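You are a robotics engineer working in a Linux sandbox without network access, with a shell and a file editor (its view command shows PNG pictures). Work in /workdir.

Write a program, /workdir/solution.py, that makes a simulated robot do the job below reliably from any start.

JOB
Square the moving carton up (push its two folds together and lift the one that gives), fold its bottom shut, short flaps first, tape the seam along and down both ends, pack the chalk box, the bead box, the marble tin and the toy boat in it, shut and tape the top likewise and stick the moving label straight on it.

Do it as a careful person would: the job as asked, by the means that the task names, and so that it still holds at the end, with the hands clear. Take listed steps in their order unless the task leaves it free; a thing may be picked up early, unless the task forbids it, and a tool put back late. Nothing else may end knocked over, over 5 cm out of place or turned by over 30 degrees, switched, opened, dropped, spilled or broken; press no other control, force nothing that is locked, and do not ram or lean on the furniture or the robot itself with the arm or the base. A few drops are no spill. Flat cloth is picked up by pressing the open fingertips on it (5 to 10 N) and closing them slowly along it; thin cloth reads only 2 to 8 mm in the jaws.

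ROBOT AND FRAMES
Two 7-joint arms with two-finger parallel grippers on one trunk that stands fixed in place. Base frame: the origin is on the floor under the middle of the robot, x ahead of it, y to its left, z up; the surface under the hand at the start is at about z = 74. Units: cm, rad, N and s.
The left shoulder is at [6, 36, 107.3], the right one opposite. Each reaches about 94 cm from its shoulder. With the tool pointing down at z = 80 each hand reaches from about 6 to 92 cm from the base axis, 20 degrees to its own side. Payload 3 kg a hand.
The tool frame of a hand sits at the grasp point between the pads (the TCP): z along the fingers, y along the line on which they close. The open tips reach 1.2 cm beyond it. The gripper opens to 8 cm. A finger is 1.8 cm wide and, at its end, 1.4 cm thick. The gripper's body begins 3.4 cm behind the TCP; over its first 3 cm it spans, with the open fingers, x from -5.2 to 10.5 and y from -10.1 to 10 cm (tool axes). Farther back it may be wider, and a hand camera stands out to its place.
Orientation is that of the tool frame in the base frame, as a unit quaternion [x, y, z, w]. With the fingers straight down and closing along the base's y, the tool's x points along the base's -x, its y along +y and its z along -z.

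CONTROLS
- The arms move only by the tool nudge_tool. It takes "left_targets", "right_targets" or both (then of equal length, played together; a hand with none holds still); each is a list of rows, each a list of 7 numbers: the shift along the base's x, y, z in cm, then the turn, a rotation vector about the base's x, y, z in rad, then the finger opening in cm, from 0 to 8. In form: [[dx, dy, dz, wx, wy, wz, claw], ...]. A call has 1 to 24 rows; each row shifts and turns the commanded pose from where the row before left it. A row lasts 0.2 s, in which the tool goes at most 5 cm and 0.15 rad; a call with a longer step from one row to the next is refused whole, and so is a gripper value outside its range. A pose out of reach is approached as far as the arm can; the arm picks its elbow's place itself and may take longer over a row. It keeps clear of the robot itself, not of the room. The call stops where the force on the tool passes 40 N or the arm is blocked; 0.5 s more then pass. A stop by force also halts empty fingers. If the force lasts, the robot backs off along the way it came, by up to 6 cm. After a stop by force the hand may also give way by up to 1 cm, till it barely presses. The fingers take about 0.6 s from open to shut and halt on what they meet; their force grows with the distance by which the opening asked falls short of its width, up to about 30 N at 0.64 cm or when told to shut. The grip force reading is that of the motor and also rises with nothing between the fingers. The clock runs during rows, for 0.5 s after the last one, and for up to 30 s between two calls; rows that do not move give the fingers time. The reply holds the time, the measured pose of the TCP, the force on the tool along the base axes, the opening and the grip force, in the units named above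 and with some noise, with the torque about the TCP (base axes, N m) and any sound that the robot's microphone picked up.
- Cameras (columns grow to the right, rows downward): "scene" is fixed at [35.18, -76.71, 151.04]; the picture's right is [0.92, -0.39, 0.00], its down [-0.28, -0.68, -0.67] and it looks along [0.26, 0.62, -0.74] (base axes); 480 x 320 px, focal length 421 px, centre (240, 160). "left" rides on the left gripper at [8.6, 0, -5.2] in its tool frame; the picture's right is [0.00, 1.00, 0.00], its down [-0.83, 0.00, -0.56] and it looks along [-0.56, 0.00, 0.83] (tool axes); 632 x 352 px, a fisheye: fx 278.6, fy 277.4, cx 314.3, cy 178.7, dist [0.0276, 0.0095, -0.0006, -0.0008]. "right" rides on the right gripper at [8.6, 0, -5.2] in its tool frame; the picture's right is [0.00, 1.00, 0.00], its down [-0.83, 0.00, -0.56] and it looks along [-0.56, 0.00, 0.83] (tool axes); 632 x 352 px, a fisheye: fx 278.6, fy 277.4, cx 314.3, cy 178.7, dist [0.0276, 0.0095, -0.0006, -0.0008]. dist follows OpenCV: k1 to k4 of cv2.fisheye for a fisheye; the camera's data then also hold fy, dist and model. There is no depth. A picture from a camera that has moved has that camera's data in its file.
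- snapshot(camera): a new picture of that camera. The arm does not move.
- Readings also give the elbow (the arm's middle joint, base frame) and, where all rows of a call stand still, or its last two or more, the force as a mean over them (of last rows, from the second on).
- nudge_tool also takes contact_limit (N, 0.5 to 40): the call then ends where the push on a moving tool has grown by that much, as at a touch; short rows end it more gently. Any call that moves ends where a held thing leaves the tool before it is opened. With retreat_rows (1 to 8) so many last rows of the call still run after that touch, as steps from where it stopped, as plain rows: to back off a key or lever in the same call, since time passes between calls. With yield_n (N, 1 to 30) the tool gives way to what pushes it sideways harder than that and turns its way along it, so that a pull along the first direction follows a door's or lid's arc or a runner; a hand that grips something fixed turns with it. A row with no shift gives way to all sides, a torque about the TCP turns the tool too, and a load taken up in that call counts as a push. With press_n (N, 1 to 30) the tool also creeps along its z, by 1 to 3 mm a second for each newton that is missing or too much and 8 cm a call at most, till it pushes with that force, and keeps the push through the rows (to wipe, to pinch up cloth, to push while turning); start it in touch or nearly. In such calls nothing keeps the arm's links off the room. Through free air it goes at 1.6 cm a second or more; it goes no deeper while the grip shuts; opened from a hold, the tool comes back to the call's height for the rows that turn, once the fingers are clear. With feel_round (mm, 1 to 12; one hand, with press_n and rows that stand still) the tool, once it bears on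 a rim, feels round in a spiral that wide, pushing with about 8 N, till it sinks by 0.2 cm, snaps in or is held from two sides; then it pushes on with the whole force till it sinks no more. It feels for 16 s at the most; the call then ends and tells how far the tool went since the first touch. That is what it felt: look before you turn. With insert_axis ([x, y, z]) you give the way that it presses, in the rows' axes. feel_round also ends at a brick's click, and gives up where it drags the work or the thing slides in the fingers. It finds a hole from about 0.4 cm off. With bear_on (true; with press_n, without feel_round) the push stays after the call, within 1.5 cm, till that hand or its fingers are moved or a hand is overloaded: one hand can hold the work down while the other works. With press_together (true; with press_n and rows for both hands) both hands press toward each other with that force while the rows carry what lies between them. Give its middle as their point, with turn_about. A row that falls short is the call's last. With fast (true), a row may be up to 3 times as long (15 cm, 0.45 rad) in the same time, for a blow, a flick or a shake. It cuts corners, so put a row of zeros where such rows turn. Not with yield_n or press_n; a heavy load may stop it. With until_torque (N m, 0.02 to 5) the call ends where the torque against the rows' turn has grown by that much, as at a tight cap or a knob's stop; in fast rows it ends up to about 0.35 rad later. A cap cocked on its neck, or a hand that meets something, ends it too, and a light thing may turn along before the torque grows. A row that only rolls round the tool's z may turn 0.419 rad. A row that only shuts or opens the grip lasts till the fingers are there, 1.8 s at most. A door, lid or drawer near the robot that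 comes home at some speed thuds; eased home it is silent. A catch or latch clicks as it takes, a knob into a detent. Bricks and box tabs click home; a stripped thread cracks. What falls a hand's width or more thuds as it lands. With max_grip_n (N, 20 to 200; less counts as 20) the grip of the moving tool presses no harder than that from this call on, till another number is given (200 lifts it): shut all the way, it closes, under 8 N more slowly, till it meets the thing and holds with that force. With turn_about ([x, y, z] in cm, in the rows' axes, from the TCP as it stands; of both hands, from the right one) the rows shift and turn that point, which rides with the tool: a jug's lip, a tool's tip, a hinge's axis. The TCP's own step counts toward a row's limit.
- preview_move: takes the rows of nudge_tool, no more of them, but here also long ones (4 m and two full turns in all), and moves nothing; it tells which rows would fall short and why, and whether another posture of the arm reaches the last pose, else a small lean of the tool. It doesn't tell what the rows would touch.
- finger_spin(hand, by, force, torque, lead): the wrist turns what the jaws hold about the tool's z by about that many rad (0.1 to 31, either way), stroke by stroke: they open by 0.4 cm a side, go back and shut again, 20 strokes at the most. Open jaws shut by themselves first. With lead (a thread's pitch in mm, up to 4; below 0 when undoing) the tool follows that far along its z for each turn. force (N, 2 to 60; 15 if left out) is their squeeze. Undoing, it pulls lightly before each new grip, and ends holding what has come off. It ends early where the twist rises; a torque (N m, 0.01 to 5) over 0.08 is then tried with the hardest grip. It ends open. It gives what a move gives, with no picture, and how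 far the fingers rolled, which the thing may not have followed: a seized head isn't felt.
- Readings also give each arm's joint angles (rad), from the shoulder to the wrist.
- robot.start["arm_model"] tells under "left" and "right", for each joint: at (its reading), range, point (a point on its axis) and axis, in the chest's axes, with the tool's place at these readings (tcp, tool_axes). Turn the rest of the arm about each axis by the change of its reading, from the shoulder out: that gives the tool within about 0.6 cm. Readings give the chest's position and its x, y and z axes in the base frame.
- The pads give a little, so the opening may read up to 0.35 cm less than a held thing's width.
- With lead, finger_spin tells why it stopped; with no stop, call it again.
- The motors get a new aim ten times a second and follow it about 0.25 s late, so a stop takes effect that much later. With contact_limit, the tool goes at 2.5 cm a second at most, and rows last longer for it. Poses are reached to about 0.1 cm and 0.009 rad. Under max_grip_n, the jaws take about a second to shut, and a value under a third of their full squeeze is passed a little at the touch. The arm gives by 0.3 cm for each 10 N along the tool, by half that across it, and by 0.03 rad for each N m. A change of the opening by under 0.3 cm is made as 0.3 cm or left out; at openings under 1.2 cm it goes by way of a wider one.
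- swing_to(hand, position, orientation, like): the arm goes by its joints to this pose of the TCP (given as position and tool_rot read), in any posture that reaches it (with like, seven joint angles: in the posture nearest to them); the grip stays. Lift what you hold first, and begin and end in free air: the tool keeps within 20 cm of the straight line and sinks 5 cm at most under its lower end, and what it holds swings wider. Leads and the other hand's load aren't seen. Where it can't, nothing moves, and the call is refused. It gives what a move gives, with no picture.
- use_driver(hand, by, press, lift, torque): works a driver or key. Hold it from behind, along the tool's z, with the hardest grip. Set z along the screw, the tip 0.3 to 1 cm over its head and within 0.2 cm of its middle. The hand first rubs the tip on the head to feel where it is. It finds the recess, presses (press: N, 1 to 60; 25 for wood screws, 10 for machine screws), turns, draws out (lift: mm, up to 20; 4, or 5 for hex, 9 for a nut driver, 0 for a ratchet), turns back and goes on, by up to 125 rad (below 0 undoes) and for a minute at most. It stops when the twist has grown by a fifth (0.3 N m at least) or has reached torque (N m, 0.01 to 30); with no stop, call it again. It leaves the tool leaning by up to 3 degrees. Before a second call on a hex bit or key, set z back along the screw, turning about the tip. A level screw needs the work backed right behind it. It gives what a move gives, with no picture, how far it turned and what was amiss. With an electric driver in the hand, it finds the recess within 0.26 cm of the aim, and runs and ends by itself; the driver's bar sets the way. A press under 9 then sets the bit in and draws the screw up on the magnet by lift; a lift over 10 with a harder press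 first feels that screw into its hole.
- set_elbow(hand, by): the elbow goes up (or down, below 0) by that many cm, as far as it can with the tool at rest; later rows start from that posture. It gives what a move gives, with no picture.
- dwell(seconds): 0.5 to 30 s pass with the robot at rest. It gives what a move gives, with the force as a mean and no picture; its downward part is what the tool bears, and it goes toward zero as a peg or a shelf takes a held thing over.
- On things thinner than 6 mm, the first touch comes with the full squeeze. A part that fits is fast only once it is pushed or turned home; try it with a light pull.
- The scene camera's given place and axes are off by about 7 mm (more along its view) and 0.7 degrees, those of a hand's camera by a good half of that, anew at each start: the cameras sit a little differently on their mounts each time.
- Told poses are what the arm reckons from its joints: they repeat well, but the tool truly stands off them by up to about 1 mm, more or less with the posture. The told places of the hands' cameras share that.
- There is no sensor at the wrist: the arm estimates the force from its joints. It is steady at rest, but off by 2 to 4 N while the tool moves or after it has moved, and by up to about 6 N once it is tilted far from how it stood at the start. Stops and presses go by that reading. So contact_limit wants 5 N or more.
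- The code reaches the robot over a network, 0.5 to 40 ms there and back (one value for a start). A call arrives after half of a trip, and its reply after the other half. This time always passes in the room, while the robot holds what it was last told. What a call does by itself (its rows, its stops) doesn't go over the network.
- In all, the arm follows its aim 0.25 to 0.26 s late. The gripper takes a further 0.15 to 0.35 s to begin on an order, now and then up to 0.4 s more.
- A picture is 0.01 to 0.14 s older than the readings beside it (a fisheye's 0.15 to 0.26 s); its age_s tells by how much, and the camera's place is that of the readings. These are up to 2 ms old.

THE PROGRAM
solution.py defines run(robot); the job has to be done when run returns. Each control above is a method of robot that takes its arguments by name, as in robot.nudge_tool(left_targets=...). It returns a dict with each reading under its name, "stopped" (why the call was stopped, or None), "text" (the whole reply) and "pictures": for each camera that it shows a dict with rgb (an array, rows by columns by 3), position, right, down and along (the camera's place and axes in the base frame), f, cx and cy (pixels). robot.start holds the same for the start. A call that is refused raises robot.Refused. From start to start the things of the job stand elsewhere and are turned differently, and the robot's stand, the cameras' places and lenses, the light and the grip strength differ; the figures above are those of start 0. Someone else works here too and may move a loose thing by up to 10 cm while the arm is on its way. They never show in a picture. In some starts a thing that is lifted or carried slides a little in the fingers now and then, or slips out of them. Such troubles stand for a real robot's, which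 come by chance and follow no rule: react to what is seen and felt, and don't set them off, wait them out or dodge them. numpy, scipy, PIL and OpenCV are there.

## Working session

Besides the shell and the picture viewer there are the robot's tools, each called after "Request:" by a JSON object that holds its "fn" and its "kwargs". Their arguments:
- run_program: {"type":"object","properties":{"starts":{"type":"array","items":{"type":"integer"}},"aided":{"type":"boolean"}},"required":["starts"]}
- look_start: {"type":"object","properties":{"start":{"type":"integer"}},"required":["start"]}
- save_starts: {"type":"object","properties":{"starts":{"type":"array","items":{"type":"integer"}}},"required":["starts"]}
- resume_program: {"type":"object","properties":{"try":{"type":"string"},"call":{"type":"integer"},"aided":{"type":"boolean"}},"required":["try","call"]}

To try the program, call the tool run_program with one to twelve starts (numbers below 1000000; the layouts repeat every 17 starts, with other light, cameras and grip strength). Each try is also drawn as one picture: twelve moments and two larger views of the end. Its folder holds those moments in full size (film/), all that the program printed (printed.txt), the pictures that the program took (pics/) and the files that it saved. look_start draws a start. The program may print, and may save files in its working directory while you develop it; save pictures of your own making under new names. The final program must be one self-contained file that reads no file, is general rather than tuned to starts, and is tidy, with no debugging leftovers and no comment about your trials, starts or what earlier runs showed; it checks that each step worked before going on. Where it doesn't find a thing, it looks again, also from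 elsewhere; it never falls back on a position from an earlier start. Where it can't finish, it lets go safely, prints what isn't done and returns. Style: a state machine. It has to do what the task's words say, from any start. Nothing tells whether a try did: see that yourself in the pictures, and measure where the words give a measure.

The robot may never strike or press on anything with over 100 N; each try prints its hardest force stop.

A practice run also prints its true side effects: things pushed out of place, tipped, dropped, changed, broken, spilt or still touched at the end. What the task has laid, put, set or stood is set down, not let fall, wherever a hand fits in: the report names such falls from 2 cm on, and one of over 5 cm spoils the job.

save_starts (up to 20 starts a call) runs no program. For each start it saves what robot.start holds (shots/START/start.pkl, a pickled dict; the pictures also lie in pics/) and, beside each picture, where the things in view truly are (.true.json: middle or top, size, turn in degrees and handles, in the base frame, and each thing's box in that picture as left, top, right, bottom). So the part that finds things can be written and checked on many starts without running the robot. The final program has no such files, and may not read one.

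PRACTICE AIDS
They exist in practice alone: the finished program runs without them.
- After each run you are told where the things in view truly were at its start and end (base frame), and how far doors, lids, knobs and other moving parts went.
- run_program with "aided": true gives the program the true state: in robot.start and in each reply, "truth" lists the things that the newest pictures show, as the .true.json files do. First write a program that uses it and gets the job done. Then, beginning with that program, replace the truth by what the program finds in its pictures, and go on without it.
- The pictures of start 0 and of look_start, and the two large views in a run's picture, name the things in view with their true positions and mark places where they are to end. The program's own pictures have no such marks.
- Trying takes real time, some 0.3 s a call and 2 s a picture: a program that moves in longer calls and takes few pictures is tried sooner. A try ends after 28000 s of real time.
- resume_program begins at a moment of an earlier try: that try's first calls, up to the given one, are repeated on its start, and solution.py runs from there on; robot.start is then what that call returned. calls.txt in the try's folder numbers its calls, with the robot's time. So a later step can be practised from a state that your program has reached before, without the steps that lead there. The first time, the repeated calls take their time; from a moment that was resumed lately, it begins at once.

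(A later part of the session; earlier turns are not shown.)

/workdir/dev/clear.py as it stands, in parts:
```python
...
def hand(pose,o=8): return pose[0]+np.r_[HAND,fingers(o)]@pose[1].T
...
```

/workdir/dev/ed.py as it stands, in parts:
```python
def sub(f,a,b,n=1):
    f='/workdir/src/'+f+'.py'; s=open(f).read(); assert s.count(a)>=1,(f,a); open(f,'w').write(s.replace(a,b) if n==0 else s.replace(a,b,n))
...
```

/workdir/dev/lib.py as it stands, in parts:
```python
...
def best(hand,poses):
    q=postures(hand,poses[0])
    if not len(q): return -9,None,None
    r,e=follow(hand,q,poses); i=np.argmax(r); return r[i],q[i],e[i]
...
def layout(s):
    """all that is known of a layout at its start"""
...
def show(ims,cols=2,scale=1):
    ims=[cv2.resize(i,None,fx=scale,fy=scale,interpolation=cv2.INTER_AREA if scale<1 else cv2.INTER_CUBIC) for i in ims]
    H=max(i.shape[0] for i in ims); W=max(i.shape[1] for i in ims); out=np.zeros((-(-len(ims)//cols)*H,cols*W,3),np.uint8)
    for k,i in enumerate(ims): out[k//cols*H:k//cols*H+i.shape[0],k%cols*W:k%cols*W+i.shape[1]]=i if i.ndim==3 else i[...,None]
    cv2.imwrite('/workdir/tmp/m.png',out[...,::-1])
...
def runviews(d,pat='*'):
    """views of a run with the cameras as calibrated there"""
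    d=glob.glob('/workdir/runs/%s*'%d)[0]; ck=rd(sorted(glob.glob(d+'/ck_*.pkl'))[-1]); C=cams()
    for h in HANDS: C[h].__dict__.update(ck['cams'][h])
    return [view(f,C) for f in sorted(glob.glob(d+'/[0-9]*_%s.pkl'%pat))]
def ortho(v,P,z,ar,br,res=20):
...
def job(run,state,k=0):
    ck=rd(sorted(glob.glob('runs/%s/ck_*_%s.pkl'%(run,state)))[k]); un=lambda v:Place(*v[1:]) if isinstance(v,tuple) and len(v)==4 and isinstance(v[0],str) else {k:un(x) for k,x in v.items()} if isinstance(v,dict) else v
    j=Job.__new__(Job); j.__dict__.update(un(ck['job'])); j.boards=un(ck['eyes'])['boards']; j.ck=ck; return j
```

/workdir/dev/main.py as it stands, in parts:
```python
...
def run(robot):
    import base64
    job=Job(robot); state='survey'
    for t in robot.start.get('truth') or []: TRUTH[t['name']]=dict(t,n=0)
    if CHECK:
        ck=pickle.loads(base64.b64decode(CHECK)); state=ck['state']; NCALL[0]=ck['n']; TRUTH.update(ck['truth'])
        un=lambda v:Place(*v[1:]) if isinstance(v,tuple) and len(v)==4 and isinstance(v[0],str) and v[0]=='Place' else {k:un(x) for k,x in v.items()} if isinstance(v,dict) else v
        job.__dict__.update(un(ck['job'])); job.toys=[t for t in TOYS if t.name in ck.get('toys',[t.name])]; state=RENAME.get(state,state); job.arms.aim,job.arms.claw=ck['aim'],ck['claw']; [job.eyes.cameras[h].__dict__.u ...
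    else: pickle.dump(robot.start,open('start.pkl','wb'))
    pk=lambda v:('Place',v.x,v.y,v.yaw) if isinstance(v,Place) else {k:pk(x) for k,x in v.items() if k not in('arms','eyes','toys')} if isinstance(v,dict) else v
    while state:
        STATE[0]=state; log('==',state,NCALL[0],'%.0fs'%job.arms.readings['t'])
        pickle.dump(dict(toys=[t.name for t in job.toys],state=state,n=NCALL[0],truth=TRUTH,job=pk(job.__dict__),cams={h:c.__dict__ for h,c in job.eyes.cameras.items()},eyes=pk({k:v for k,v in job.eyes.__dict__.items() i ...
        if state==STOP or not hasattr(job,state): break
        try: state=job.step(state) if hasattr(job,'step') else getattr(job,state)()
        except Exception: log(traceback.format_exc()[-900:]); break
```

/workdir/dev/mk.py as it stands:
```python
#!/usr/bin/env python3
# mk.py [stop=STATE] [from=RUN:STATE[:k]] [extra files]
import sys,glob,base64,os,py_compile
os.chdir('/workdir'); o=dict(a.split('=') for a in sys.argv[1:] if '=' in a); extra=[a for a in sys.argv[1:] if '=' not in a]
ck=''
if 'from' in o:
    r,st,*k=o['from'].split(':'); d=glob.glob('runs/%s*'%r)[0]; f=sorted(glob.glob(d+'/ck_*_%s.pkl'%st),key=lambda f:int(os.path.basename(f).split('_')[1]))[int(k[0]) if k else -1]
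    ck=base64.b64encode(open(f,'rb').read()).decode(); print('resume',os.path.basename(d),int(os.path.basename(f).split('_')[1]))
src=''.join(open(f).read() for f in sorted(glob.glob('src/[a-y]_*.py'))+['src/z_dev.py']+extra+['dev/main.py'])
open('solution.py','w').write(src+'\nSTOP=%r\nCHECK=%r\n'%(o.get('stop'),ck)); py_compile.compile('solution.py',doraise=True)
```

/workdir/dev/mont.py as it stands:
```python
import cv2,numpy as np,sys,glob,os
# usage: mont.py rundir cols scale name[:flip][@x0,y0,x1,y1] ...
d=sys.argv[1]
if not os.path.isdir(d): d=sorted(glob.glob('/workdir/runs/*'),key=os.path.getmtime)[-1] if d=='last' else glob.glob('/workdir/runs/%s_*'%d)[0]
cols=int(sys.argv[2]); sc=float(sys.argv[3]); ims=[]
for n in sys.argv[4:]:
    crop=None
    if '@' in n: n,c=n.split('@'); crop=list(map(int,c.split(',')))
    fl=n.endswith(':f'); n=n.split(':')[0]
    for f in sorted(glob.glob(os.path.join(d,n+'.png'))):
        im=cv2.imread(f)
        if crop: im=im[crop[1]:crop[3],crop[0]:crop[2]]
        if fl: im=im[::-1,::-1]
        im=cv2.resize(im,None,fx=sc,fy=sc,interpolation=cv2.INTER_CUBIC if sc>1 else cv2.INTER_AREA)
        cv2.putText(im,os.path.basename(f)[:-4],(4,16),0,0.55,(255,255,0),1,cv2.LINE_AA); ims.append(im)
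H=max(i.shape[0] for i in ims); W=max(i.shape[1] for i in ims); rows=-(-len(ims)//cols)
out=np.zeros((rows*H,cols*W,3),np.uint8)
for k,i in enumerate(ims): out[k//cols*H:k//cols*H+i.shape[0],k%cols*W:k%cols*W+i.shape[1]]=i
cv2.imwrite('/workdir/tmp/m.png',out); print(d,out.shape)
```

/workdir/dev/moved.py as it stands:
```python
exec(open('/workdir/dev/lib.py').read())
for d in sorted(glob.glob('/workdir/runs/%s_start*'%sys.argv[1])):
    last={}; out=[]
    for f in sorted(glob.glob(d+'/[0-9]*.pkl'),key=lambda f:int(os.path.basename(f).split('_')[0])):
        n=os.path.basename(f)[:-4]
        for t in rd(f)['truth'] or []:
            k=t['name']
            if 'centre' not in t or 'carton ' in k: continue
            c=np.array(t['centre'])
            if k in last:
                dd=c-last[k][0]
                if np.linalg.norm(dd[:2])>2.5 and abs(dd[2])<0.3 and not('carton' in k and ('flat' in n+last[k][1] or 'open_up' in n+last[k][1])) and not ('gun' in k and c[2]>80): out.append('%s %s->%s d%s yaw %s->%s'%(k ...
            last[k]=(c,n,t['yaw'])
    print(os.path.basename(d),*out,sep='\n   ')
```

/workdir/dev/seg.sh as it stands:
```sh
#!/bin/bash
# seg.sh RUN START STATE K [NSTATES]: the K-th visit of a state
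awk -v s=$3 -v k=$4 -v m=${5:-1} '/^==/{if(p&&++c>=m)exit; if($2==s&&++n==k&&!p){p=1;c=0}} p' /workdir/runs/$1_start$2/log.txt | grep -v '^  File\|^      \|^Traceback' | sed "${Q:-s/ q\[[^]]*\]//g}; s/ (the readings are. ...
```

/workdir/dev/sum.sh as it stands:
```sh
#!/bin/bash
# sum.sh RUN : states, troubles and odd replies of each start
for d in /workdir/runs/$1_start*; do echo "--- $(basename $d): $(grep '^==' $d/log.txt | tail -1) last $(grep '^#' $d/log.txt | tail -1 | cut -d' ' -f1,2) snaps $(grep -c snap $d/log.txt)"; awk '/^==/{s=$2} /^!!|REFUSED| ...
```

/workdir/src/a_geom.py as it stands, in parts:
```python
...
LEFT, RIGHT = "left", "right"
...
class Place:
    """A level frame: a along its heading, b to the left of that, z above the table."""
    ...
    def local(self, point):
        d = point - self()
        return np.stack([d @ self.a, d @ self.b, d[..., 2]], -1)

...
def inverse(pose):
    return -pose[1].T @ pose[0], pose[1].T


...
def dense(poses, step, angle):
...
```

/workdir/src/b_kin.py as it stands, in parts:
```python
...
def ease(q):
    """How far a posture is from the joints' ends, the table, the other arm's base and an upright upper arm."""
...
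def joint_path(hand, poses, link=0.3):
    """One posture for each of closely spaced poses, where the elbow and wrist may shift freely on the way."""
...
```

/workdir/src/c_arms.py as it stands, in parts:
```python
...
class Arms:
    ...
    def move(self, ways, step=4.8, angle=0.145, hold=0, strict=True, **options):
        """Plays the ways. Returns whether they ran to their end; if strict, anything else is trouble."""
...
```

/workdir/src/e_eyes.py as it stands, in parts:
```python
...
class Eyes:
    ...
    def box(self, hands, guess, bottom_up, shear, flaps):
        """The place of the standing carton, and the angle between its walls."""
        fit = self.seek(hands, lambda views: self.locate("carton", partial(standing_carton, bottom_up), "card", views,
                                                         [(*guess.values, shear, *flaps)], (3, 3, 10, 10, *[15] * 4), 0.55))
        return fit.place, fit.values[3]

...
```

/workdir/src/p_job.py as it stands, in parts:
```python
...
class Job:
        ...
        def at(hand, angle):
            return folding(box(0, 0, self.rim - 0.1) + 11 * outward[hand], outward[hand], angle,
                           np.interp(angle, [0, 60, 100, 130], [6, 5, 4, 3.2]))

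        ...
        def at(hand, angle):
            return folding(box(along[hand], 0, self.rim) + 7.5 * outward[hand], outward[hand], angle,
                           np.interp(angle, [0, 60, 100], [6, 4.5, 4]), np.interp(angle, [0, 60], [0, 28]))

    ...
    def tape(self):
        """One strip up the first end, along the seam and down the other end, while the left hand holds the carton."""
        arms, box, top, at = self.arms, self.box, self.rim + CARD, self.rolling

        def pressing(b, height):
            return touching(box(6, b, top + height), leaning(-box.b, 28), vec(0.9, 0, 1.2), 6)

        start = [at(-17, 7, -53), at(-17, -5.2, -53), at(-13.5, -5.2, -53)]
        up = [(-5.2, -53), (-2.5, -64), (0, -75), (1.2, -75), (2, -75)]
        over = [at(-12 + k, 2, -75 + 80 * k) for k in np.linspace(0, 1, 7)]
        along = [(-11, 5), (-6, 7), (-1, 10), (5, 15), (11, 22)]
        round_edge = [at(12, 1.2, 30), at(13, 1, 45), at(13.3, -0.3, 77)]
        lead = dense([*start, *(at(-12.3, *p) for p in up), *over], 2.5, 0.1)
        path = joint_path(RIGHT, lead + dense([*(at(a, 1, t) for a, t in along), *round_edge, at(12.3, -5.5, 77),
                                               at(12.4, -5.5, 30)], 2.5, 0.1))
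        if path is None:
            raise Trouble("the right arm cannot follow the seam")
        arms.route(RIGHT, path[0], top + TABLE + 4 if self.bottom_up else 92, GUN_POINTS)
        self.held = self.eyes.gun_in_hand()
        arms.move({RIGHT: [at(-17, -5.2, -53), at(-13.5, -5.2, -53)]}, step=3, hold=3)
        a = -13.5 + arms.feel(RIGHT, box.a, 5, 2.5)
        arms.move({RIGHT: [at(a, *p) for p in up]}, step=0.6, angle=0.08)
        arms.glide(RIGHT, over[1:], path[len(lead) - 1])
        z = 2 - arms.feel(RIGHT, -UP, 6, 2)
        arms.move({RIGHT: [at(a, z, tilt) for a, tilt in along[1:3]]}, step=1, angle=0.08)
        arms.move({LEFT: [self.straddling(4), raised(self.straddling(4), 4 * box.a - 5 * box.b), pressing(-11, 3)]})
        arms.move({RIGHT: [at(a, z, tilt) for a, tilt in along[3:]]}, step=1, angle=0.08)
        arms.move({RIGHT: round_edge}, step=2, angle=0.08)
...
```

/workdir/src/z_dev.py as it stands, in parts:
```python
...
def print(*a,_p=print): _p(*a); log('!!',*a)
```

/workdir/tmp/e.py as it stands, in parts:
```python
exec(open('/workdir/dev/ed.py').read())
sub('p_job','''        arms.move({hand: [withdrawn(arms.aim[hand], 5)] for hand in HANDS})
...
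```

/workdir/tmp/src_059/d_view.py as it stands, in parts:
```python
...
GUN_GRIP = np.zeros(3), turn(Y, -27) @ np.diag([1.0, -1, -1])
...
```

View /workdir/start0/pics/000_scene.png

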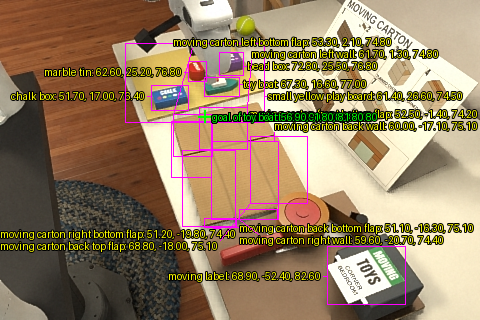

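```bash
cd /workdir; python3 dev/moved.py 061; python3 dev/moved.py 059; dev/sum.sh 061 8
```

```text
061_start43
   moving carton 063_square_r->073_check_open_l d[ 1.8 -3.2] yaw -60.0->-59.0
   marble tin 259_take_toy_l->267_take_toy_l d[5.5 4.6] yaw -92.0->-92.0
061_start44
   moving carton 067_square_r->077_check_open_l d[ 2.  -3.8] yaw -51.0->-51.0
   marble tin 320_take_toy_l->328_take_toy_l d[2.5 4.5] yaw 170.0->170.0
061_start45
   chalk box 014_survey_r->030_check_flat_l d[0.  2.8] yaw -3.0->-5.0
   marble tin 014_survey_r->030_check_flat_l d[0.3 2.5] yaw -90.0->-92.0
   small yellow play board 008_survey_r->043_open_up_l d[0.3 2.6] yaw -90.0->-92.0
   moving carton 061_square_r->071_check_open_l d[ 1.4 -2.5] yaw -59.0->-59.0
061_start46
   moving carton 071_square_r->081_check_open_l d[ 1.5 -3.6] yaw -57.0->-57.0
   moving carton 091_check_open_r->111_check_open_l d[-6.5 -4.3] yaw -56.0->-56.0
061_start47
   moving carton 073_square_r->083_check_open_l d[ 1.4 -3.5] yaw -54.0->-53.0
061_start48
   moving carton 101_square_r->111_check_open_l d[ 1.1 -4.6] yaw -58.0->-57.0
   red tape gun 145_take_gun_r->159_take_gun_r d[-8.5 -4.1] yaw -4.0->2.0
061_start49
   chalk box 018_survey_r->033_check_flat_l d[0.9 2.4] yaw -89.0->-91.0
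   moving carton 073_square_r->083_check_open_l d[ 1.6 -3.3] yaw -55.0->-55.0
061_start50
   chalk box 027_check_flat_r->039_open_up_l d[-1.6  9.6] yaw -3.0->-5.0
   moving carton 053_square_r->063_check_open_l d[ 1.6 -2.4] yaw -48.0->-48.0
059_start34
   chalk box 010_survey_r->018_place_flat_l d[0.2 2.5] yaw -4.0->-5.0
059_start35
059_start36
   moving carton 043_square_r->050_square_l d[ 1.2 -2.6] yaw -54.0->-54.0
059_start37
   chalk box 012_survey_r->019_place_flat_l d[0.1 2.5] yaw -3.0->-5.0
059_start38
059_start39
   moving carton 041_square_r->048_square_l d[ 1.7 -4.1] yaw -58.0->-58.0
059_start40
059_start42
--- 061_start43: == tape 359 525s last #363 530s snaps 1
  take_toy: !! In take_toy: the marble tin is not between the fingers
  tape: #354 517s R[75.2 -41.8 90.2] F[-1.2 2.3 -3.6] o2.2 stopped in row 6 (right hand): the force on the tool passed its limit at 40 N
  tape: !! In tape: a move ended early (stopped in row 6 (right hand): the force on the tool passed its limit at 40 N
  tape: #358 522s R[75.3 -41.8 90.1] F[-1.9 1.1 -3.8] o2.2 stopped in row 6 (right hand): the force on the tool passed its limit at 40 N
  tape: !! In tape: a move ended early (stopped in row 6 (right hand): the force on the tool passed its limit at 40 N
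  tape: #362 528s R[75.2 -41.8 90.1] F[-1.5 1.9 -4.4] o2.2 stopped in row 6 (right hand): the force on the tool passed its limit at 40 N
  tape: !! In tape: a move ended early (stopped in row 6 (right hand): the force on the tool passed its limit at 40 N
--- 061_start44: == tape 420 602s last #424 607s snaps 1
  open_up: !! In open_up: the carton did not stay open
  spread: REFUSED swing_to it found no way there; nothing moved
  spread: REFUSED swing_to it found no way there; nothing moved
  spread: REFUSED swing_to it found no way there; nothing moved
  spread: REFUSED swing_to it found no way there; nothing moved
  spread: REFUSED swing_to it found no way there; nothing moved
  spread: REFUSED swing_to it found no way there; nothing moved
  spread: !! In spread: the left arm finds no way
--- 061_start45: == tape 362 532s last #366 537s snaps 1
  take_toy: #223 351s L[52.6 20.2 87.1] F[0.7 0.7 0.4] o0.0 stopped in row 4 (left hand): the held thing left the tool; the commanded pose is now the measured one
  take_toy: !! In take_toy: a move ended early (stopped in row 4 (left hand): the held thing left the tool; the commanded pose is now the measured one)
  tape: #357 524s R[75.6 -40.2 90.1] F[2.0 -1.2 -1.4] o2.2 stopped in row 6 (right hand): the force on the tool passed its limit at 40 N
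  tape: !! In tape: a move ended early (stopped in row 6 (right hand): the force on the tool passed its limit at 40 N
  tape: #361 530s R[75.6 -40.1 90.0] F[-0.4 -0.4 2.1] o2.2 stopped in row 6 (right hand): the force on the tool passed its limit at 40 N
  tape: !! In tape: a move ended early (stopped in row 6 (right hand): the force on the tool passed its limit at 40 N
  tape: #365 535s R[75.6 -40.0 90.1] F[0.2 -2.2 -1.9] o2.2 stopped in row 6 (right hand): the force on the tool passed its limit at 40 N
  tape: !! In tape: a move ended early (stopped in row 6 (right hand): the force on the tool passed its limit at 40 N
--- 061_start46: == tape 225 346s last #255 387s snaps 0
  open_up: !! In open_up: the carton did not stay open
  fold_long: #106 170s L[53.6 -2.5 95.9] F[-0.4 0.5 9.2] o8.0 stopped in row 3 (left hand): the force on the tool passed its limit at 42 N
  fold_long: !! In fold_long: a move ended early (stopped in row 3 (left hand): the force on the tool passed its limit at 42 N
  fold_long: REFUSED swing_to it found no way there; nothing moved
  fold_long: #123 197s R[48.9 -22.6 100.4] F[-2.5 -4.3 11.7] o0.0 stopped in row 8 (right hand): the force on the tool passed its limit at 46 N
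  fold_long: !! In fold_long: a move ended early (stopped in row 8 (right hand): the force on the tool passed its limit at 46 N
  tape: !! In tape: the right hand felt nothing where it should
  tape: !! In tape: the right hand felt nothing where it should
--- 061_start47: == tape 383 562s last #397 580s snaps 3
  open_up: !! In open_up: the carton did not stay open
  pack_toy: #286 427s L[60.8 -10.4 79.5] F[1.8 1.3 0.5] o5.2 stopped in row 14 (left hand): the force on the tool changed by as much as was asked; the commanded pose now lies on the row's li
  take_gun: #349 511s R[54.7 -36.8 86.1] F[-0.1 0.7 -0.4] o7.0 right hand out of reach: row 8 (row 8: joint 2, 7 at its end; short by 0.1 cm and 0.14 rad)
  take_gun: !! In take_gun: a move ended early (out of reach)
  take_gun: #350 512s R[54.0 -38.4 89.9] F[-0.1 0.7 -1.1] o7.0 right hand out of reach: row 3 (row 3: joint 2, 7 at its end; short by 0.9 cm and 0.017 rad)
  take_gun: REFUSED swing_to it found no way there; nothing moved
  tape: REFUSED swing_to it found no way there; nothing moved
  tape: #369 542s R[80.2 -31.1 88.6] F[0.8 1.1 -3.9] o2.2 stopped in row 7 (right hand): the force on the tool passed its limit at 40 N
--- 061_start48: == tape 213 318s last #216 320s snaps 1
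  open_up: !! In open_up: the carton did not stay open
  open_up: !! In open_up: the carton did not stay open
  take_gun: #151 231s sw R[60.0 -37.9 91.2] F[-1.7 0.6 -0.6] o0.0 stopped (right hand): the held thing left the tool; the commanded pose is now the measured one
  take_gun: !! In take_gun: the right arm was stopped on its way
  tape: !! In tape: the right hand felt nothing where it should
  tape: !! In tape: the tape gun is not seen in the hand
  tape: !! In tape: the tape gun is not seen in the hand
--- 061_start49: == tape 193 286s last #197 294s snaps 2
  open_up: !! In open_up: the carton did not stay open
  tape: !! In tape: the right hand felt nothing where it should
  tape: !! In tape: the right hand felt nothing where it should
  tape: !! In tape: the tape gun is not seen in the hand
--- 061_start50: == take_gun 116 170s last #126 176s snaps 0
  take_gun: !! In take_gun: the tape gun is not seen in the hand
  take_gun: #107 165s R[49.3 -22.0 102.0] F[1.2 0.4 0.1] o7.0 heard: thud, thud
  take_gun: !! In take_gun: the tape gun is not in view
  take_gun: !! In take_gun: the tape gun is not in view
```

```bash
cd /workdir; cat dev/clear.py; ls runs/059_start39 | grep -v 'pkl\|_[lr].png'; cat runs/059_start39/log.txt | grep '^==' | tr '\n' ' '; cat > tmp/lay.py <<'E'
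exec(open('/workdir/dev/lib.py').read())
for s in range(17):
    T=layout(s)
    g=lambda n:(T[n].get('centre') or T[n].get('top'))[:2]+[T[n].get('yaw')] if n in T else None
    names=[n for n in T if 'carton ' not in n]
    if s==0: print(names)
    print(s,[ (n.split()[-2][:3]+n.split()[-1][:3],*[round(x) for x in g(n) if x is not None]) for n in names if any(k in n for k in('board','gun','label','feeder'))])
E
python3 tmp/lay.py
```

```text
exec(open('/workdir/dev/lib.py').read())
def cloud(slabs,d=0.7):
    out=[]
    for s in slabs:
        n=[max(2,int(np.linalg.norm(e)/d)+1) for e in s[1:]]
        g=np.stack(np.meshgrid(*[np.linspace(0,1,k) for k in n]),-1).reshape(-1,3); g=g[((g==0)|(g==1)).any(1)]
        out.append(s[0]+g@s[1:])
    return np.concatenate(out)
HAND=cloud(np.concatenate([block((-3.2,3.2),(-7,7),(-10,-3.4)),block((-2.3,2.3),(-10.2,10.2),(-10,-3.4)),block((-5.2,0),(-3,3),(-7.5,-4)),block((7,9.85),(-3.5,3.5),(-7,-4.4)),block((7,11.5),(-3.5,3.5),(-9,-6.9)),block((-4.4,4.4),(-4.4,4.4),(-28,-10))]))
def fingers(o): return cloud(np.concatenate([block((-.9,.9),(s*o/2,s*(o/2+1.4)),(-1.5,1.2)) for s in(1,-1)]+[block((-1,1),(s*o/2,s*(o/2+2.6)),(-3.4,-1.5)) for s in(1,-1)]))
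def hand(pose,o=8): return pose[0]+np.r_[HAND,fingers(o)]@pose[1].T
def gap(a,b): return cKDTree(b).query(a)[0].min()
def scene(s):
    T=layout(s)
    if 'small brown play board' not in T:
        L=T['moving label']; p=Place(*L['centre'][:2],L['yaw']).moved(7.35,7.5); p=Place(*L['centre'][:2],L['yaw']).moved(-7.85,-6.9); T['small brown play board']=dict(centre=[p.x,p.y],yaw=p.yaw,size=[30,35])
    P=lambda n:Place(*T[n]['centre'][:2],T[n]['yaw'])
    e=Eyes(None); e.boards={'yellow':P('small yellow play board'),'brown':P('small brown play board')}
    for k,p in e.boards.items():
        L,W=T['small %s play board'%k]['size'][:2]
        if L<W: e.boards[k]=p.moved(yaw=90)
    low,high=e.lane(); shove=max(0,43.4-(high-low)) if high-low<43.5 else 0
    toys={n:(Place(T[n]['centre'][0],T[n]['centre'][1]+shove,T[n]['yaw']),T[n]['size']) for n in('chalk box','bead box','marble tin','toy boat')}
    g=P('red tape gun').moved(-5,-1.67)
    gun=cloud(level(np.concatenate([GUN,disc(8.4,2.67,5.5,(-2.9,2.9)),disc(19.05,-3.3,1.3,(-2.9,2.9))]),4,*g.values))
    return dict(T=T,front=e.front(),low=low,high=high,shove=shove,toys=toys,gun=gun,g=g,feeder=cloud(level(block((-5.5,5.5),(-5.5,5.5),(1,8.6)),0,*P('label feeder').values)) if 'label feeder' in T else gun,
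      toyc=np.concatenate([cloud(level(block((-L/2,L/2),(-W/2,W/2),(0,H)),1.1,*p.values)) for p,(L,W,H) in toys.values()]))
def pressing(place,height,roll):
    rolled,pitch=turn(UP,place.yaw)@turn(X,roll),np.interp(roll,[30,150],[44,-45]); c=.9*np.sign(pitch)
    return {h:touching(place(0,0,height)+rolled@vec(s*11.35,0,c),rolled@tool(vec(-s*cos(pitch),0,-sin(pitch)),-UP),vec(-c,0,1.2)) for h,s in SIDE.items()}
calls.txt
film
film.png
log.txt
pics
printed.txt
solution.py
== survey 0 0s == place_flat 10 16s == open_up 20 34s == stand_up 31 69s == square 36 80s == fold_short 49 103s == fold_long 55 112s == take_gun 70 145s == tape 80 157s == return_gun 118 219s == turn_over 128 235s == spread 146 281s == take_toy 159 309s == pack_toy 167 320s == take_toy 176 334s == pack_toy 184 346s == take_toy 193 361s == pack_toy 202 373s == take_toy 211 386s == pack_toy 219 399s == look_box 228 413s == fold_short 231 416s == fold_long 237 427s == take_gun 252 461s == tape 262 472s == return_gun 300 534s == take_label 310 551s == stick_label 317 566s == press_label 330 593s ['moving carton', 'chalk box', 'bead box', 'marble tin', 'toy boat', 'moving label', 'small yellow play board', 'red tape gun', 'small brown play board']
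0 [('movlab', 69, -52, -91), ('plaboa', 61, 27, -91), ('tapgun', 62, -36, -1), ('plaboa', 62, -44, -91)]
1 [('movlab', 81, -58, -90), ('plaboa', 70, 26, -10), ('tapgun', 74, -42, 0)]
2 [('movlab', 63, -45, -87), ('plaboa', 52, 39, -91), ('tapgun', 55, -29, 3), ('labfee', 66, -45, -87), ('plaboa', 56, -38, -87)]
3 [('movlab', 70, -37, -92), ('tapgun', 64, -20, -2), ('plaboa', 62, 42, -90), ('plaboa', 63, -29, -92), ('labfee', 73, -37, -92)]
4 [('movlab', 66, -41, -87), ('plaboa', 54, 42, 172), ('tapgun', 58, -26, 3), ('labfee', 69, -41, -87), ('plaboa', 59, -34, -87)]
5 [('movlab', 63, -59, -91), ('tapgun', 57, -42, -1), ('plaboa', 56, 31, 85), ('plaboa', 57, -51, -91)]
6 [('movlab', 74, -50, -92), ('tapgun', 68, -34, -2), ('plaboa', 67, 32, -90)]
7 [('movlab', 59, -48, -88), ('plaboa', 53, 37, 9), ('tapgun', 51, -32, 2), ('labfee', 62, -48, -88), ('plaboa', 52, -40, -88)]
8 [('movlab', 79, -60, -90), ('plaboa', 75, 30, -3), ('tapgun', 72, -44, 0), ('plaboa', 72, -52, -90)]
9 [('movlab', 67, -53, -89), ('tapgun', 60, -37, 1), ('plaboa', 57, 28, -90)]
10 [('movlab', 73, -40, -86), ('plaboa', 62, 48, 170), ('tapgun', 64, -25, 4)]
11 [('movlab', 69, -52, -93), ('plaboa', 62, 27, -90), ('tapgun', 62, -35, -3)]
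12 [('movlab', 70, -49, -88), ('tapgun', 62, -33, 2), ('plaboa', 62, 32, -90), ('plaboa', 63, -42, -88)]
13 [('movlab', 72, -49, -82), ('plaboa', 60, 37, -90), ('tapgun', 63, -34, 8)]
14 [('movlab', 71, -53, -94), ('tapgun', 65, -36, -4), ('plaboa', 62, 27, -90), ('plaboa', 64, -45, -94)]
15 [('movlab', 71, -46, -86), ('tapgun', 63, -31, 4), ('plaboa', 62, 35, -176)]
16 [('movlab', 69, -37, -90), ('tapgun', 62, -20, 0), ('plaboa', 62, 45, -90), ('plaboa', 62, -29, -90)]
```

```bash
cd /workdir; cp -r src tmp/src_061; cat dev/ed.py; Q='s/ F\[[^]]*\]//g' dev/seg.sh 059 39 tape 2 | awk 'NR<4||NR%3==0' | cut -c1-150; cat > tmp/t.py <<'E'
exec(open('/workdir/dev/lib.py').read())
for s,k in ((43,1),(44,1),(45,1),(47,1),(48,0),(49,0),(43,0),(45,0)):
    j=job('061_start%d'%s,'tape',k); at=j.rolling; out=[]
    for t0,t1 in ((-53,-75),(-45,-45),(-38,-38),(-30,-30)):
        start=[at(-17,7,t0),at(-17,-5.2,t0),at(-12.3,-5.2,t0),at(-12.3,0,t1),at(-12.3,2,t1)]
        rest=[at(-9.8,2,5),at(-1,1,10),at(11,1,22),at(12,1.2,30),at(13,1,45),at(13.3,-.3,77),at(12.3,-5.5,77),at(12.4,-5.5,30)]
        out.append('%.2f'%best(RIGHT,start+rest)[0])
    print(s,k,np.round(j.box.values),out)
E
python3 tmp/t.py
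```

```text
def sub(f,a,b,n=1):
    f='/workdir/src/'+f+'.py'; s=open(f).read(); assert s.count(a)>=1,(f,a); open(f,'w').write(s.replace(a,b) if n==0 else s.replace(a,b,n))
def cut(f,a,b,new):
    f='/workdir/src/'+f+'.py'; s=open(f).read(); i=s.index(a); j=s.index(b,i) if b else len(s); open(f,'w').write(s[:i]+new+s[j:])
def add(f,new):
    open('/workdir/src/'+f+'.py','a').write(new)
== tape 262 472s
#263 475s sw R[70.9 -40.2 116.9] o2.2 q[-1.5 1.0 1.7 2.0 -0.0 0.6 -1.5] 
#264 477s sw R[75.6 -38.4 100.7] o2.2 q[-1.2 1.0 1.2 1.9 0.7 0.5 -1.0] 
#266 480s R[74.0 -35.1 88.3] o2.2 q[-1.1 1.2 1.1 1.9 0.7 0.4 -1.2] 
#269 483s R[73.6 -34.5 88.3] o2.2 q[-1.1 1.2 1.2 1.9 0.7 0.4 -1.2] 
#272 486s R[73.3 -34.2 88.3] o2.2 q[-1.1 1.2 1.2 2.0 0.7 0.4 -1.2] 
#275 492s sw R[72.3 -33.2 97.0] o2.2 q[-1.3 1.4 1.4 2.1 -0.2 0.2 -0.4] 
#278 496s sw R[66.4 -23.9 105.2] o2.2 q[-1.3 1.2 1.5 2.2 -1.9 0.3 0.8] 
#281 500s R[63.9 -20.0 105.7] o2.2 q[-1.3 1.1 1.6 2.3 -2.2 0.4 1.0] 
#284 503s R[63.9 -20.1 105.0] o2.2 q[-1.3 1.1 1.5 2.3 -2.2 0.4 1.0] 
#287 510s L[63.5 1.8 89.2] o6.0 q[-0.4 1.4 1.4 1.4 -0.8 1.4 -1.7] 
#290 518s L[59.8 -0.6 87.2] o6.0 q[-0.4 1.4 1.4 1.5 -0.9 1.4 -1.6] 
#293 523s R[40.6 16.5 92.0] o2.2 q[0.3 0.8 1.0 2.1 -2.3 1.8 1.0] 
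#296 527s R[40.9 16.3 86.8] o2.2 q[0.4 0.9 0.9 2.1 -2.3 1.8 1.1] heard: rip, rip, snap, rip
#299 534s L[63.6 18.5 96.2] o6.0 q[-0.8 1.3 1.5 1.6 -0.8 1.6 -1.8] R[43.5 12.7 111.2] o2.2 q[-0.5 0.7 1.8 2.3 -2.0 1.2 1.3] 
43 1 [ 58. -12. 120.] ['-0.34', '-0.12', '-0.04', '0.10']
44 1 [ 57.  -1. 128.] ['-0.31', '-0.13', '-0.03', '0.07']
45 1 [ 58. -10. 120.] ['-0.31', '-0.11', '-0.01', '0.14']
47 1 [ 59.  -5. 128.] ['-0.29', '-0.14', '-0.07', '0.05']
48 0 [ 57. -11. 125.] ['-0.26', '-0.12', '-0.11', '0.02']
49 0 [ 57.  -7. 130.] ['-0.29', '-0.09', '-0.02', '0.03']
43 0 [ 58. -11. 125.] ['-0.29', '-0.14', '-0.06', '-0.02']
45 0 [ 57. -10. 126.] ['-0.31', '-0.14', '-0.05', '0.04']
```

```bash
cd /workdir; python3 - <<'E'
exec(open('/workdir/dev/ed.py').read())
sub('p_job','''        start = [at(-17, 7, -53), at(-17, -5.2, -53), at(-13.5, -5.2, -53)]
        up = [(-5.2, -53), (-2.5, -64), (0, -75), (1.2, -75), (2, -75)]
        over = [at(-12 + k, 2, -75 + 80 * k) for k in np.linspace(0, 1, 7)]
        along = [(-11, 5), (-6, 7), (-1, 10), (5, 15), (11, 22)]''','''        start = [at(-17, 7, -36), at(-17, -5.2, -36), at(-13.5, -5.2, -36)]
        up = [(-5.2, -36), (-2.5, -40), (0, -45), (1.2, -45), (2, -45)]
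        over = [at(-12 + 2.2 * k, 2, -45 + 50 * k) for k in np.linspace(0, 1, 6)]
        along = [(-9.8, 5), (-6, 7), (-1, 10), (5, 15), (11, 22)]''')
sub('p_job','arms.move({RIGHT: [at(-17, -5.2, -53), at(-13.5, -5.2, -53)]}, step=3, hold=3)','arms.move({RIGHT: [at(-17, -5.2, -36), at(-13.5, -5.2, -36)]}, step=3, hold=3)')
E
python3 dev/mk.py from=061_start45:tape:1
```

```text
resume 061_start45 353
```

Request:
{"fn": "resume_program", "kwargs": {"try": "061_start45", "call": 353, "aided": true}}

```text
start 45: the program ran to its end; ended at 537 s after 14 calls; force stops 0; side effects: carton back top is still touched; carton front top is still touched; tape gun is still touched; picture: runs/062_start45/film.png
truly, at the start (base frame, cm): moving carton middle [61.1, -1.1, 74.2], turned -90.0 degrees; chalk box middle [52.5, 17.3, 76.4], turned -3.0 degrees; moving carton inside top [56.6, -1.1, 81.8], turned -90.0 degrees; bead box middle [73.5, 26.0, 76.8], turned -3.0 degrees; marble tin middle [63.3, 25.6, 76.8], turned -90.0 degrees; toy boat middle [68.1, 17.0, 77.0], turned -4.0 degrees; moving label middle [68.7, -52.0, 82.6], turned -93.0 degrees; moving carton back bottom flap middle [52.1, -16.1, 75.1], turned to 0.0 degrees (shut 90.0, open 0.0); moving carton back wall middle [61.0, -16.1, 75.1], turned to 178.0 degrees (shut 90.0, open 0.0); small yellow play board middle [62.0, 27.0, 74.5], turned -90.0 degrees; moving carton front bottom flap middle [52.2, -1.1, 74.2], turned to 0.0 degrees (shut 90.0, open 0.0); moving carton left bottom flap middle [52.6, 2.4, 74.8], turned to 0.0 degrees (shut 90.0, open 0.0); moving carton back top flap middle [69.9, -16.2, 75.1], turned to 0.0 degrees (shut 90.0, open 0.0); red tape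 gun middle [62.3, -35.4, 78.0], turned -3.0 degrees; moving carton left wall middle [61.1, 2.4, 74.8], turned to 2.0 degrees (shut 90.0, open 0.0); moving carton front top flap middle [69.9, -1.2, 74.2], turned to 0.0 degrees (shut 90.0, open 0.0)
truly, at the end (base frame, cm): moving carton middle [64.5, -6.2, 79.2], turned -60.0 degrees; chalk box middle [59.0, -9.9, 75.6], turned 30.0 degrees; moving carton inside top [57.9, -10.0, 74.8], turned -60.0 degrees; bead box middle [53.6, -4.1, 76.4], turned 30.0 degrees; marble tin middle [61.0, -17.1, 76.5], turned -106.0 degrees; toy boat middle [59.2, -9.4, 78.9], turned 31.0 degrees; moving label middle [68.7, -52.0, 82.6], turned -93.0 degrees; moving carton left top flap middle [54.5, -3.8, 83.9], turned to 89.5 degrees (shut 90.0, open 0.0); red tape gun middle [70.0, -31.3, 88.1], turned 124.0 degrees; moving carton left wall middle [52.4, -0.6, 79.2], turned to 87.5 degrees (shut 90.0, open 0.0); moving carton front top flap middle [61.2, -8.1, 84.7], turned to 84.0 degrees (shut 90.0, open 0.0); moving carton back top flap middle [54.8, -12.5, 84.7], turned to 83.5 degrees (shut 90.0, open 0.0); moving carton left bottom flap middle [54.5, -3.8, 74.5], turned to 89.7 degrees (shut 90.0, open 0.0); moving carton back wall middle [51.5, -14.4, 79.2], turned to 92.5 degrees (shut 90.0, open 0.0); moving carton front bottom flap middle [61.2, -8.1, 74.2], turned to 90.0 degrees (shut 90.0, open 0.0); moving carton back bottom flap middle [54.8, -12.5, 74.2], turned to 90.0 degrees (shut 90.0, open 0.0)
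truly, parts that move: moving carton back bottom flap turns from 90 (shut) to 0 (open) degrees: 0 at the start, -25.4 to 90.3 on the way, 90 at the end; moving carton back wall turns from 90 (shut) to 0 (open) degrees: 178 at the start, 74.5 to 178 on the way, 92.5 at the end; moving carton front bottom flap turns from 90 (shut) to 0 (open) degrees: 0 at the start, -25.1 to 90 on the way, 90 at the end; moving carton left bottom flap turns from 90 (shut) to 0 (open) degrees: 0 at the start, 0 to 92.2 on the way, 89.7 at the end; moving carton back top flap turns from 90 (shut) to 0 (open) degrees: 0 at the start, -127.4 to 87.3 on the way, 83.5 at the end; moving carton left wall turns from 90 (shut) to 0 (open) degrees: 2 at the start, 2 to 105.5 on the way, 87.5 at the end; moving carton front top flap turns from 90 (shut) to 0 (open) degrees: 0 at the start, -121.3 to 86.3 on the way, 84 at the end; moving carton left top flap turns from 90 (shut) to 0 (open) degrees: 0 at the start, -120.4 to 105.4 on the way, 89.5 at the end
In tape: the right hand felt nothing where it should
```

```bash
cd /workdir; Q='s/xx//' dev/seg.sh 062 45 tape 1 3; python3 dev/mont.py runs/062_start45 2 1 '*tape*.png'; ls runs/062_start45/film
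```

```text
== tape 353 517s
#354 520s sw R[67.3 -34.9 117.1] F[0.5 -1.6 -1.9] o2.2 q[-1.5 1.2 1.8 2.1 -0.6 0.7 -1.3] 
#355 522s sw R[73.9 -37.1 105.5] F[-0.7 -2.5 -2.0] o2.2 q[-1.4 1.2 1.4 2.1 -0.3 0.2 -0.4] 
   fit [0.4 -0.1 1.5] 0.61
   gun err centre [-0.1 0.2 -0.3] handle [-0.1 0.1 -0.3]
#357 525s R[72.0 -34.2 93.4] F[1.5 -2.3 -2.1] o2.2 q[-1.3 1.3 1.3 2.2 -0.4 0.0 -0.5] 
#358 526s R[71.8 -34.0 93.4] F[1.3 -3.0 -1.4] o2.2 q[-1.3 1.3 1.3 2.2 -0.4 0.0 -0.5] 
#359 528s R[71.7 -33.9 93.4] F[1.8 -2.3 -1.0] o2.2 q[-1.3 1.3 1.3 2.2 -0.4 0.0 -0.5] 
#360 529s R[71.6 -33.6 93.4] F[1.7 -2.7 -1.8] o2.2 q[-1.3 1.3 1.3 2.2 -0.4 0.0 -0.5] 
#361 530s R[71.4 -33.4 93.4] F[1.2 -2.3 -2.0] o2.2 q[-1.3 1.3 1.3 2.2 -0.4 0.0 -0.5] 
#362 531s R[71.4 -33.2 93.3] F[2.1 -4.2 -1.4] o2.2 q[-1.3 1.3 1.3 2.2 -0.4 -0.0 -0.5] 
#363 532s R[71.3 -33.2 93.4] F[2.1 -4.9 -1.8] o2.2 q[-1.3 1.3 1.3 2.2 -0.4 -0.0 -0.5] heard: rip
#364 533s R[71.2 -32.9 93.5] F[3.0 -5.6 -2.4] o2.2 q[-1.3 1.3 1.3 2.2 -0.4 -0.0 -0.5] 
#365 534s R[71.0 -32.7 93.4] F[2.9 -5.3 -2.0] o2.2 q[-1.3 1.3 1.3 2.2 -0.4 -0.0 -0.5] heard: snap, rip
#366 536s R[70.8 -32.5 93.4] F[3.3 -5.1 -1.8] o2.3 q[-1.3 1.3 1.2 2.2 -0.4 -0.0 -0.5] 
#367 537s R[70.7 -32.2 93.4] F[3.6 -6.4 -1.3] o2.3 q[-1.3 1.3 1.2 2.2 -0.4 -0.0 -0.5] 
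!! In tape: the right hand felt nothing where it should
    try: state=job.step(state) if hasattr(job,'step') else getattr(job,state)()
    self.troubles[state] += 1
    ~~~~~~~~~~~~~^^^^^^^
KeyError: 'tape'

00_0s.png
01_24s.png
02_48s.png
03_78s.png
04_106s.png
05_134s.png
06_169s.png
07_213s.png
08_267s.png
09_356s.png
10_441s.png
11_537s.pngTraceback (most recent call last):
  File "/workdir/dev/mont.py", line 16, in <module>
    H=max(i.shape[0] for i in ims); W=max(i.shape[1] for i in ims); rows=-(-len(ims)//cols)
ValueError: max() iterable argument is empty
```

View /workdir/runs/062_start45/film.png

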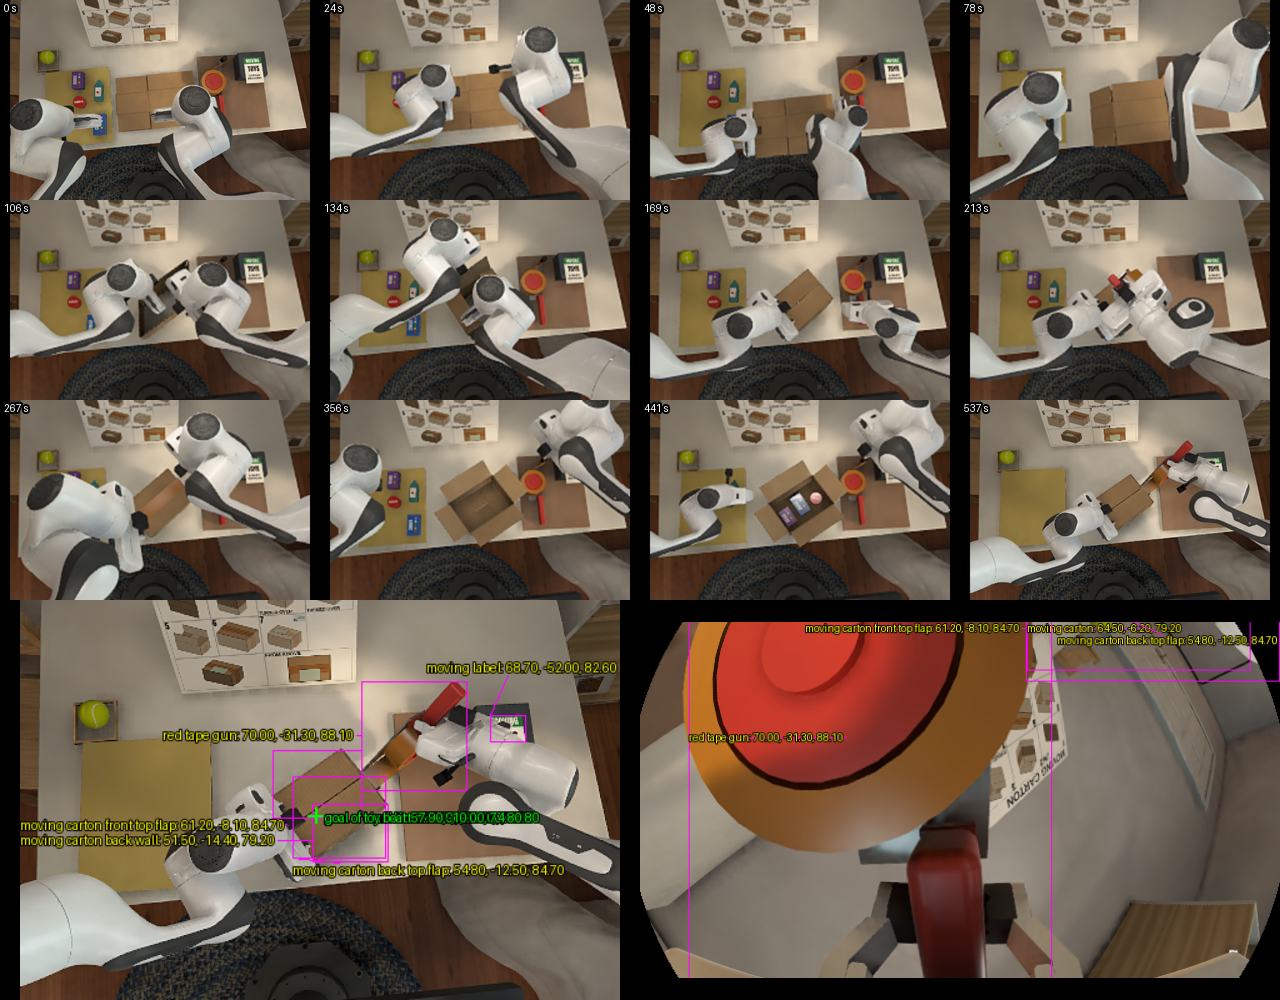

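```bash
cd /workdir; sed -i "s/job.__dict__.update(un(ck\['job'\]));/job.__dict__.update(un(ck['job'])); job.troubles=Counter(job.troubles);/" dev/main.py; cat > tmp/t.py <<'E'
exec(open('/workdir/dev/clear.py').read())
j=job('061_start45','tape',1); at=j.rolling; j.held=inverse(GUN_GRIP)
for t in (-60,-53,-50,-47,-44,-40):
  for z in (-5.2,-4.5):
    h=j.box.local(hand(at(-12.3,z,t),2.2)); lo=h[h[:,2]<8.8]
    print(t,z,'lowest %.1f'%h[:,2].min(), lo.min(0) if len(lo) else '', lo.max(0) if len(lo) else '')
for t in (77,70,60):
    h=j.box.local(hand(at(12.3,-5.5,t),2.2)); print(t,h[:,2].min())
E
python3 tmp/t.py; ls dev/*.py | xargs grep -l -i "leaflet" ; ls pics tmp | head -60
```

```text
-60 -5.2 lowest 3.1 [-41.3   1.6   3.1] [-24.3  13.2   8.8]
-60 -4.5 lowest 3.8 [-41.3   1.9   3.8] [-24.6  13.2   8.8]
-53 -5.2 lowest 5.9 [-39.    2.    5.9] [-25.1  13.2   8.8]
-53 -4.5 lowest 6.6 [-38.2   2.3   6.6] [-25.5  13.2   8.8]
-50 -5.2 lowest 7.1 [-37.2   3.    7.1] [-25.4  13.2   8.8]
-50 -4.5 lowest 7.8 [-36.2   3.4   7.8] [-25.8  11.4   8.8]
-47 -5.2 lowest 8.3 [-35.6   3.7   8.3] [-25.7  11.4   8.8]
-47 -4.5 lowest 9.0  
-44 -5.2 lowest 9.4  
-44 -4.5 lowest 10.1  
-40 -5.2 lowest 10.3  
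-40 -4.5 lowest 11.0  
77 2.6483957483995226
70 5.05862888066909
60 8.49655106062798
dev/lay.py
pics:

tmp:
a.png
b.png
e.py
lay.png
lay.py
log.txt
m.png
m1.png
m2.png
s0_left.png
s0_right.png
s0_scene.png
src_059
src_061
t.py
t1.py
t2.py
t3.py
```

```bash
cd /workdir; cat > tmp/t.py <<'E'
exec(open('/workdir/dev/clear.py').read())
import time
j=job('061_start45','tape',1); at=j.rolling; j.held=inverse(GUN_GRIP)
def poses():
    start = [at(-17, 7, -53), at(-17, -5.2, -53), at(-13.5, -5.2, -53)]
    up = [(-5.2, -53), (-2.5, -64), (0, -75), (1.2, -75), (2, -75)]
    over = [at(-12 + 2.2*k, 2, -75 + 80 * k) for k in np.linspace(0, 1, 7)]
    along = [(-9.8, 5), (-6, 7), (-1, 10), (5, 15), (11, 22)]
    return dense([*start, *(at(-12.3, *p) for p in up), *over,*(at(a, 1, t) for a, t in along),at(12, 1.2, 30), at(13, 1, 45), at(13.3, -0.3, 77), at(12.3, -5.5, 77),at(12.4, -5.5, 30)], 2.5, 0.1)
t0=time.time()
for x in (48,54,60,66):
  for y in (-18,-10,-2,6,14):
    out=[]
    for yaw in (90,100,110,120,130,140,150):
        j.box=Place(x,y,yaw); p=joint_path(RIGHT,poses()); out.append('  - ' if p is None else '%.2f'%ease(np.array(p)).min())
    print(x,y,*out,flush=True)
print(time.time()-t0)
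E
python3 tmp/t.py
```

```text
48 -18   -  0.20 0.23 0.21 0.15 0.07   - 
48 -10   -    -  0.16 0.20 0.23 0.21 0.13
48 -2   -    -    -  0.07 0.13 0.17 0.21
48 6   -    -    -    -    -  0.07 0.13
48 14   -    -    -    -    -    -    - 
54 -18   -  0.16 0.34 0.26 0.25 0.11   - 
54 -10   -    -  0.20 0.25 0.28 0.25 0.04
54 -2   -    -    -  0.12 0.19 0.22 0.17
54 6   -    -    -    -  0.06 0.13 0.17
54 14   -    -    -    -    -    -  0.07
60 -18   -  0.24 0.36 0.38 0.24 0.04   - 
60 -10   -    -  0.23 0.29 0.30 0.17   - 
60 -2   -    -  0.06 0.15 0.21 0.24   - 
60 6   -    -    -    -  0.09 0.15   - 
60 14   -    -    -    -    -  0.04   - 
66 -18   -  0.28 0.35 0.33 0.18   -    - 
66 -10   -  0.08 0.23 0.28 0.31   -    - 
66 -2   -    -  0.07 0.17 0.23   -    - 
66 6   -    -    -    -  0.12   -    - 
66 14   -    -    -    -    -    -    - 
11.992467164993286
```

```bash
cd /workdir; cat > tmp/t.py <<'E'
exec(open('/workdir/dev/lib.py').read())
vs=runviews('061_start45','take_gun_r'); j=job('061_start45','tape',0)
print([v.file[-20:] for v in vs])
show([ortho(v,j.gun,z,(-2,24),(-8,10),24) for v,z in ((vs[0],6.6),(vs[1],6.6))],2,1)
E
python3 tmp/t.py; grep -h "snap" runs/0[345]*/log.txt | grep heard | cut -c1-200 | tail -5; ls runs | head -50 | tr '\n' ' '
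```

```text
['5/103_take_gun_r.pkl', '5/105_take_gun_r.pkl', '5/112_take_gun_r.pkl', '5/344_take_gun_r.pkl', '5/346_take_gun_r.pkl', '5/353_take_gun_r.pkl']
#296 539s R[46.4 10.7 98.0] F[-5.0 2.3 -6.0] o2.2 q[-0.4 0.9 1.4 2.3 -2.4 1.1 1.5] heard: snap
#122 232s R[45.5 10.2 105.5] F[-4.0 5.3 -3.0] o2.2 q[-0.6 0.5 1.6 2.3 -2.2 0.8 1.5] heard: snap
#115 215s R[46.7 5.3 105.4] F[0.2 6.5 2.9] o2.2 q[-0.9 0.4 1.8 2.4 -2.1 0.7 1.5] heard: snap
#296 527s R[40.9 16.3 86.8] F[1.9 3.7 -3.0] o2.2 q[0.4 0.9 0.9 2.1 -2.3 1.8 1.1] heard: rip, rip, snap, rip
#297 531s R[47.1 6.8 98.0] F[-2.2 4.9 4.3] o2.2 q[-0.5 0.8 1.5 2.4 -2.3 1.1 1.5] heard: snap
002_start1 003_start0 004_start0 005_start0 006_start5 007_start5 008_start5 009_start5 010_start5 011_start5 012_start5 013_start5 014_start5 015_start5 016_start5 017_start5 018_start5 019_start5 020_start5 021_start5 022_start5 023_start5 024_start5 025_start5 026_start5 027_start5 028_start5 029_start5 030_start5 031_start5 032_start5 033_start5 034_start5 035_start5 036_start5 037_start5 038_start5 039_start5 040_start5 041_start5 042_start17 042_start18 042_start19 042_start20 042_start21 042_start23 042_start24 042_start25 043_start0 043_start3 
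```

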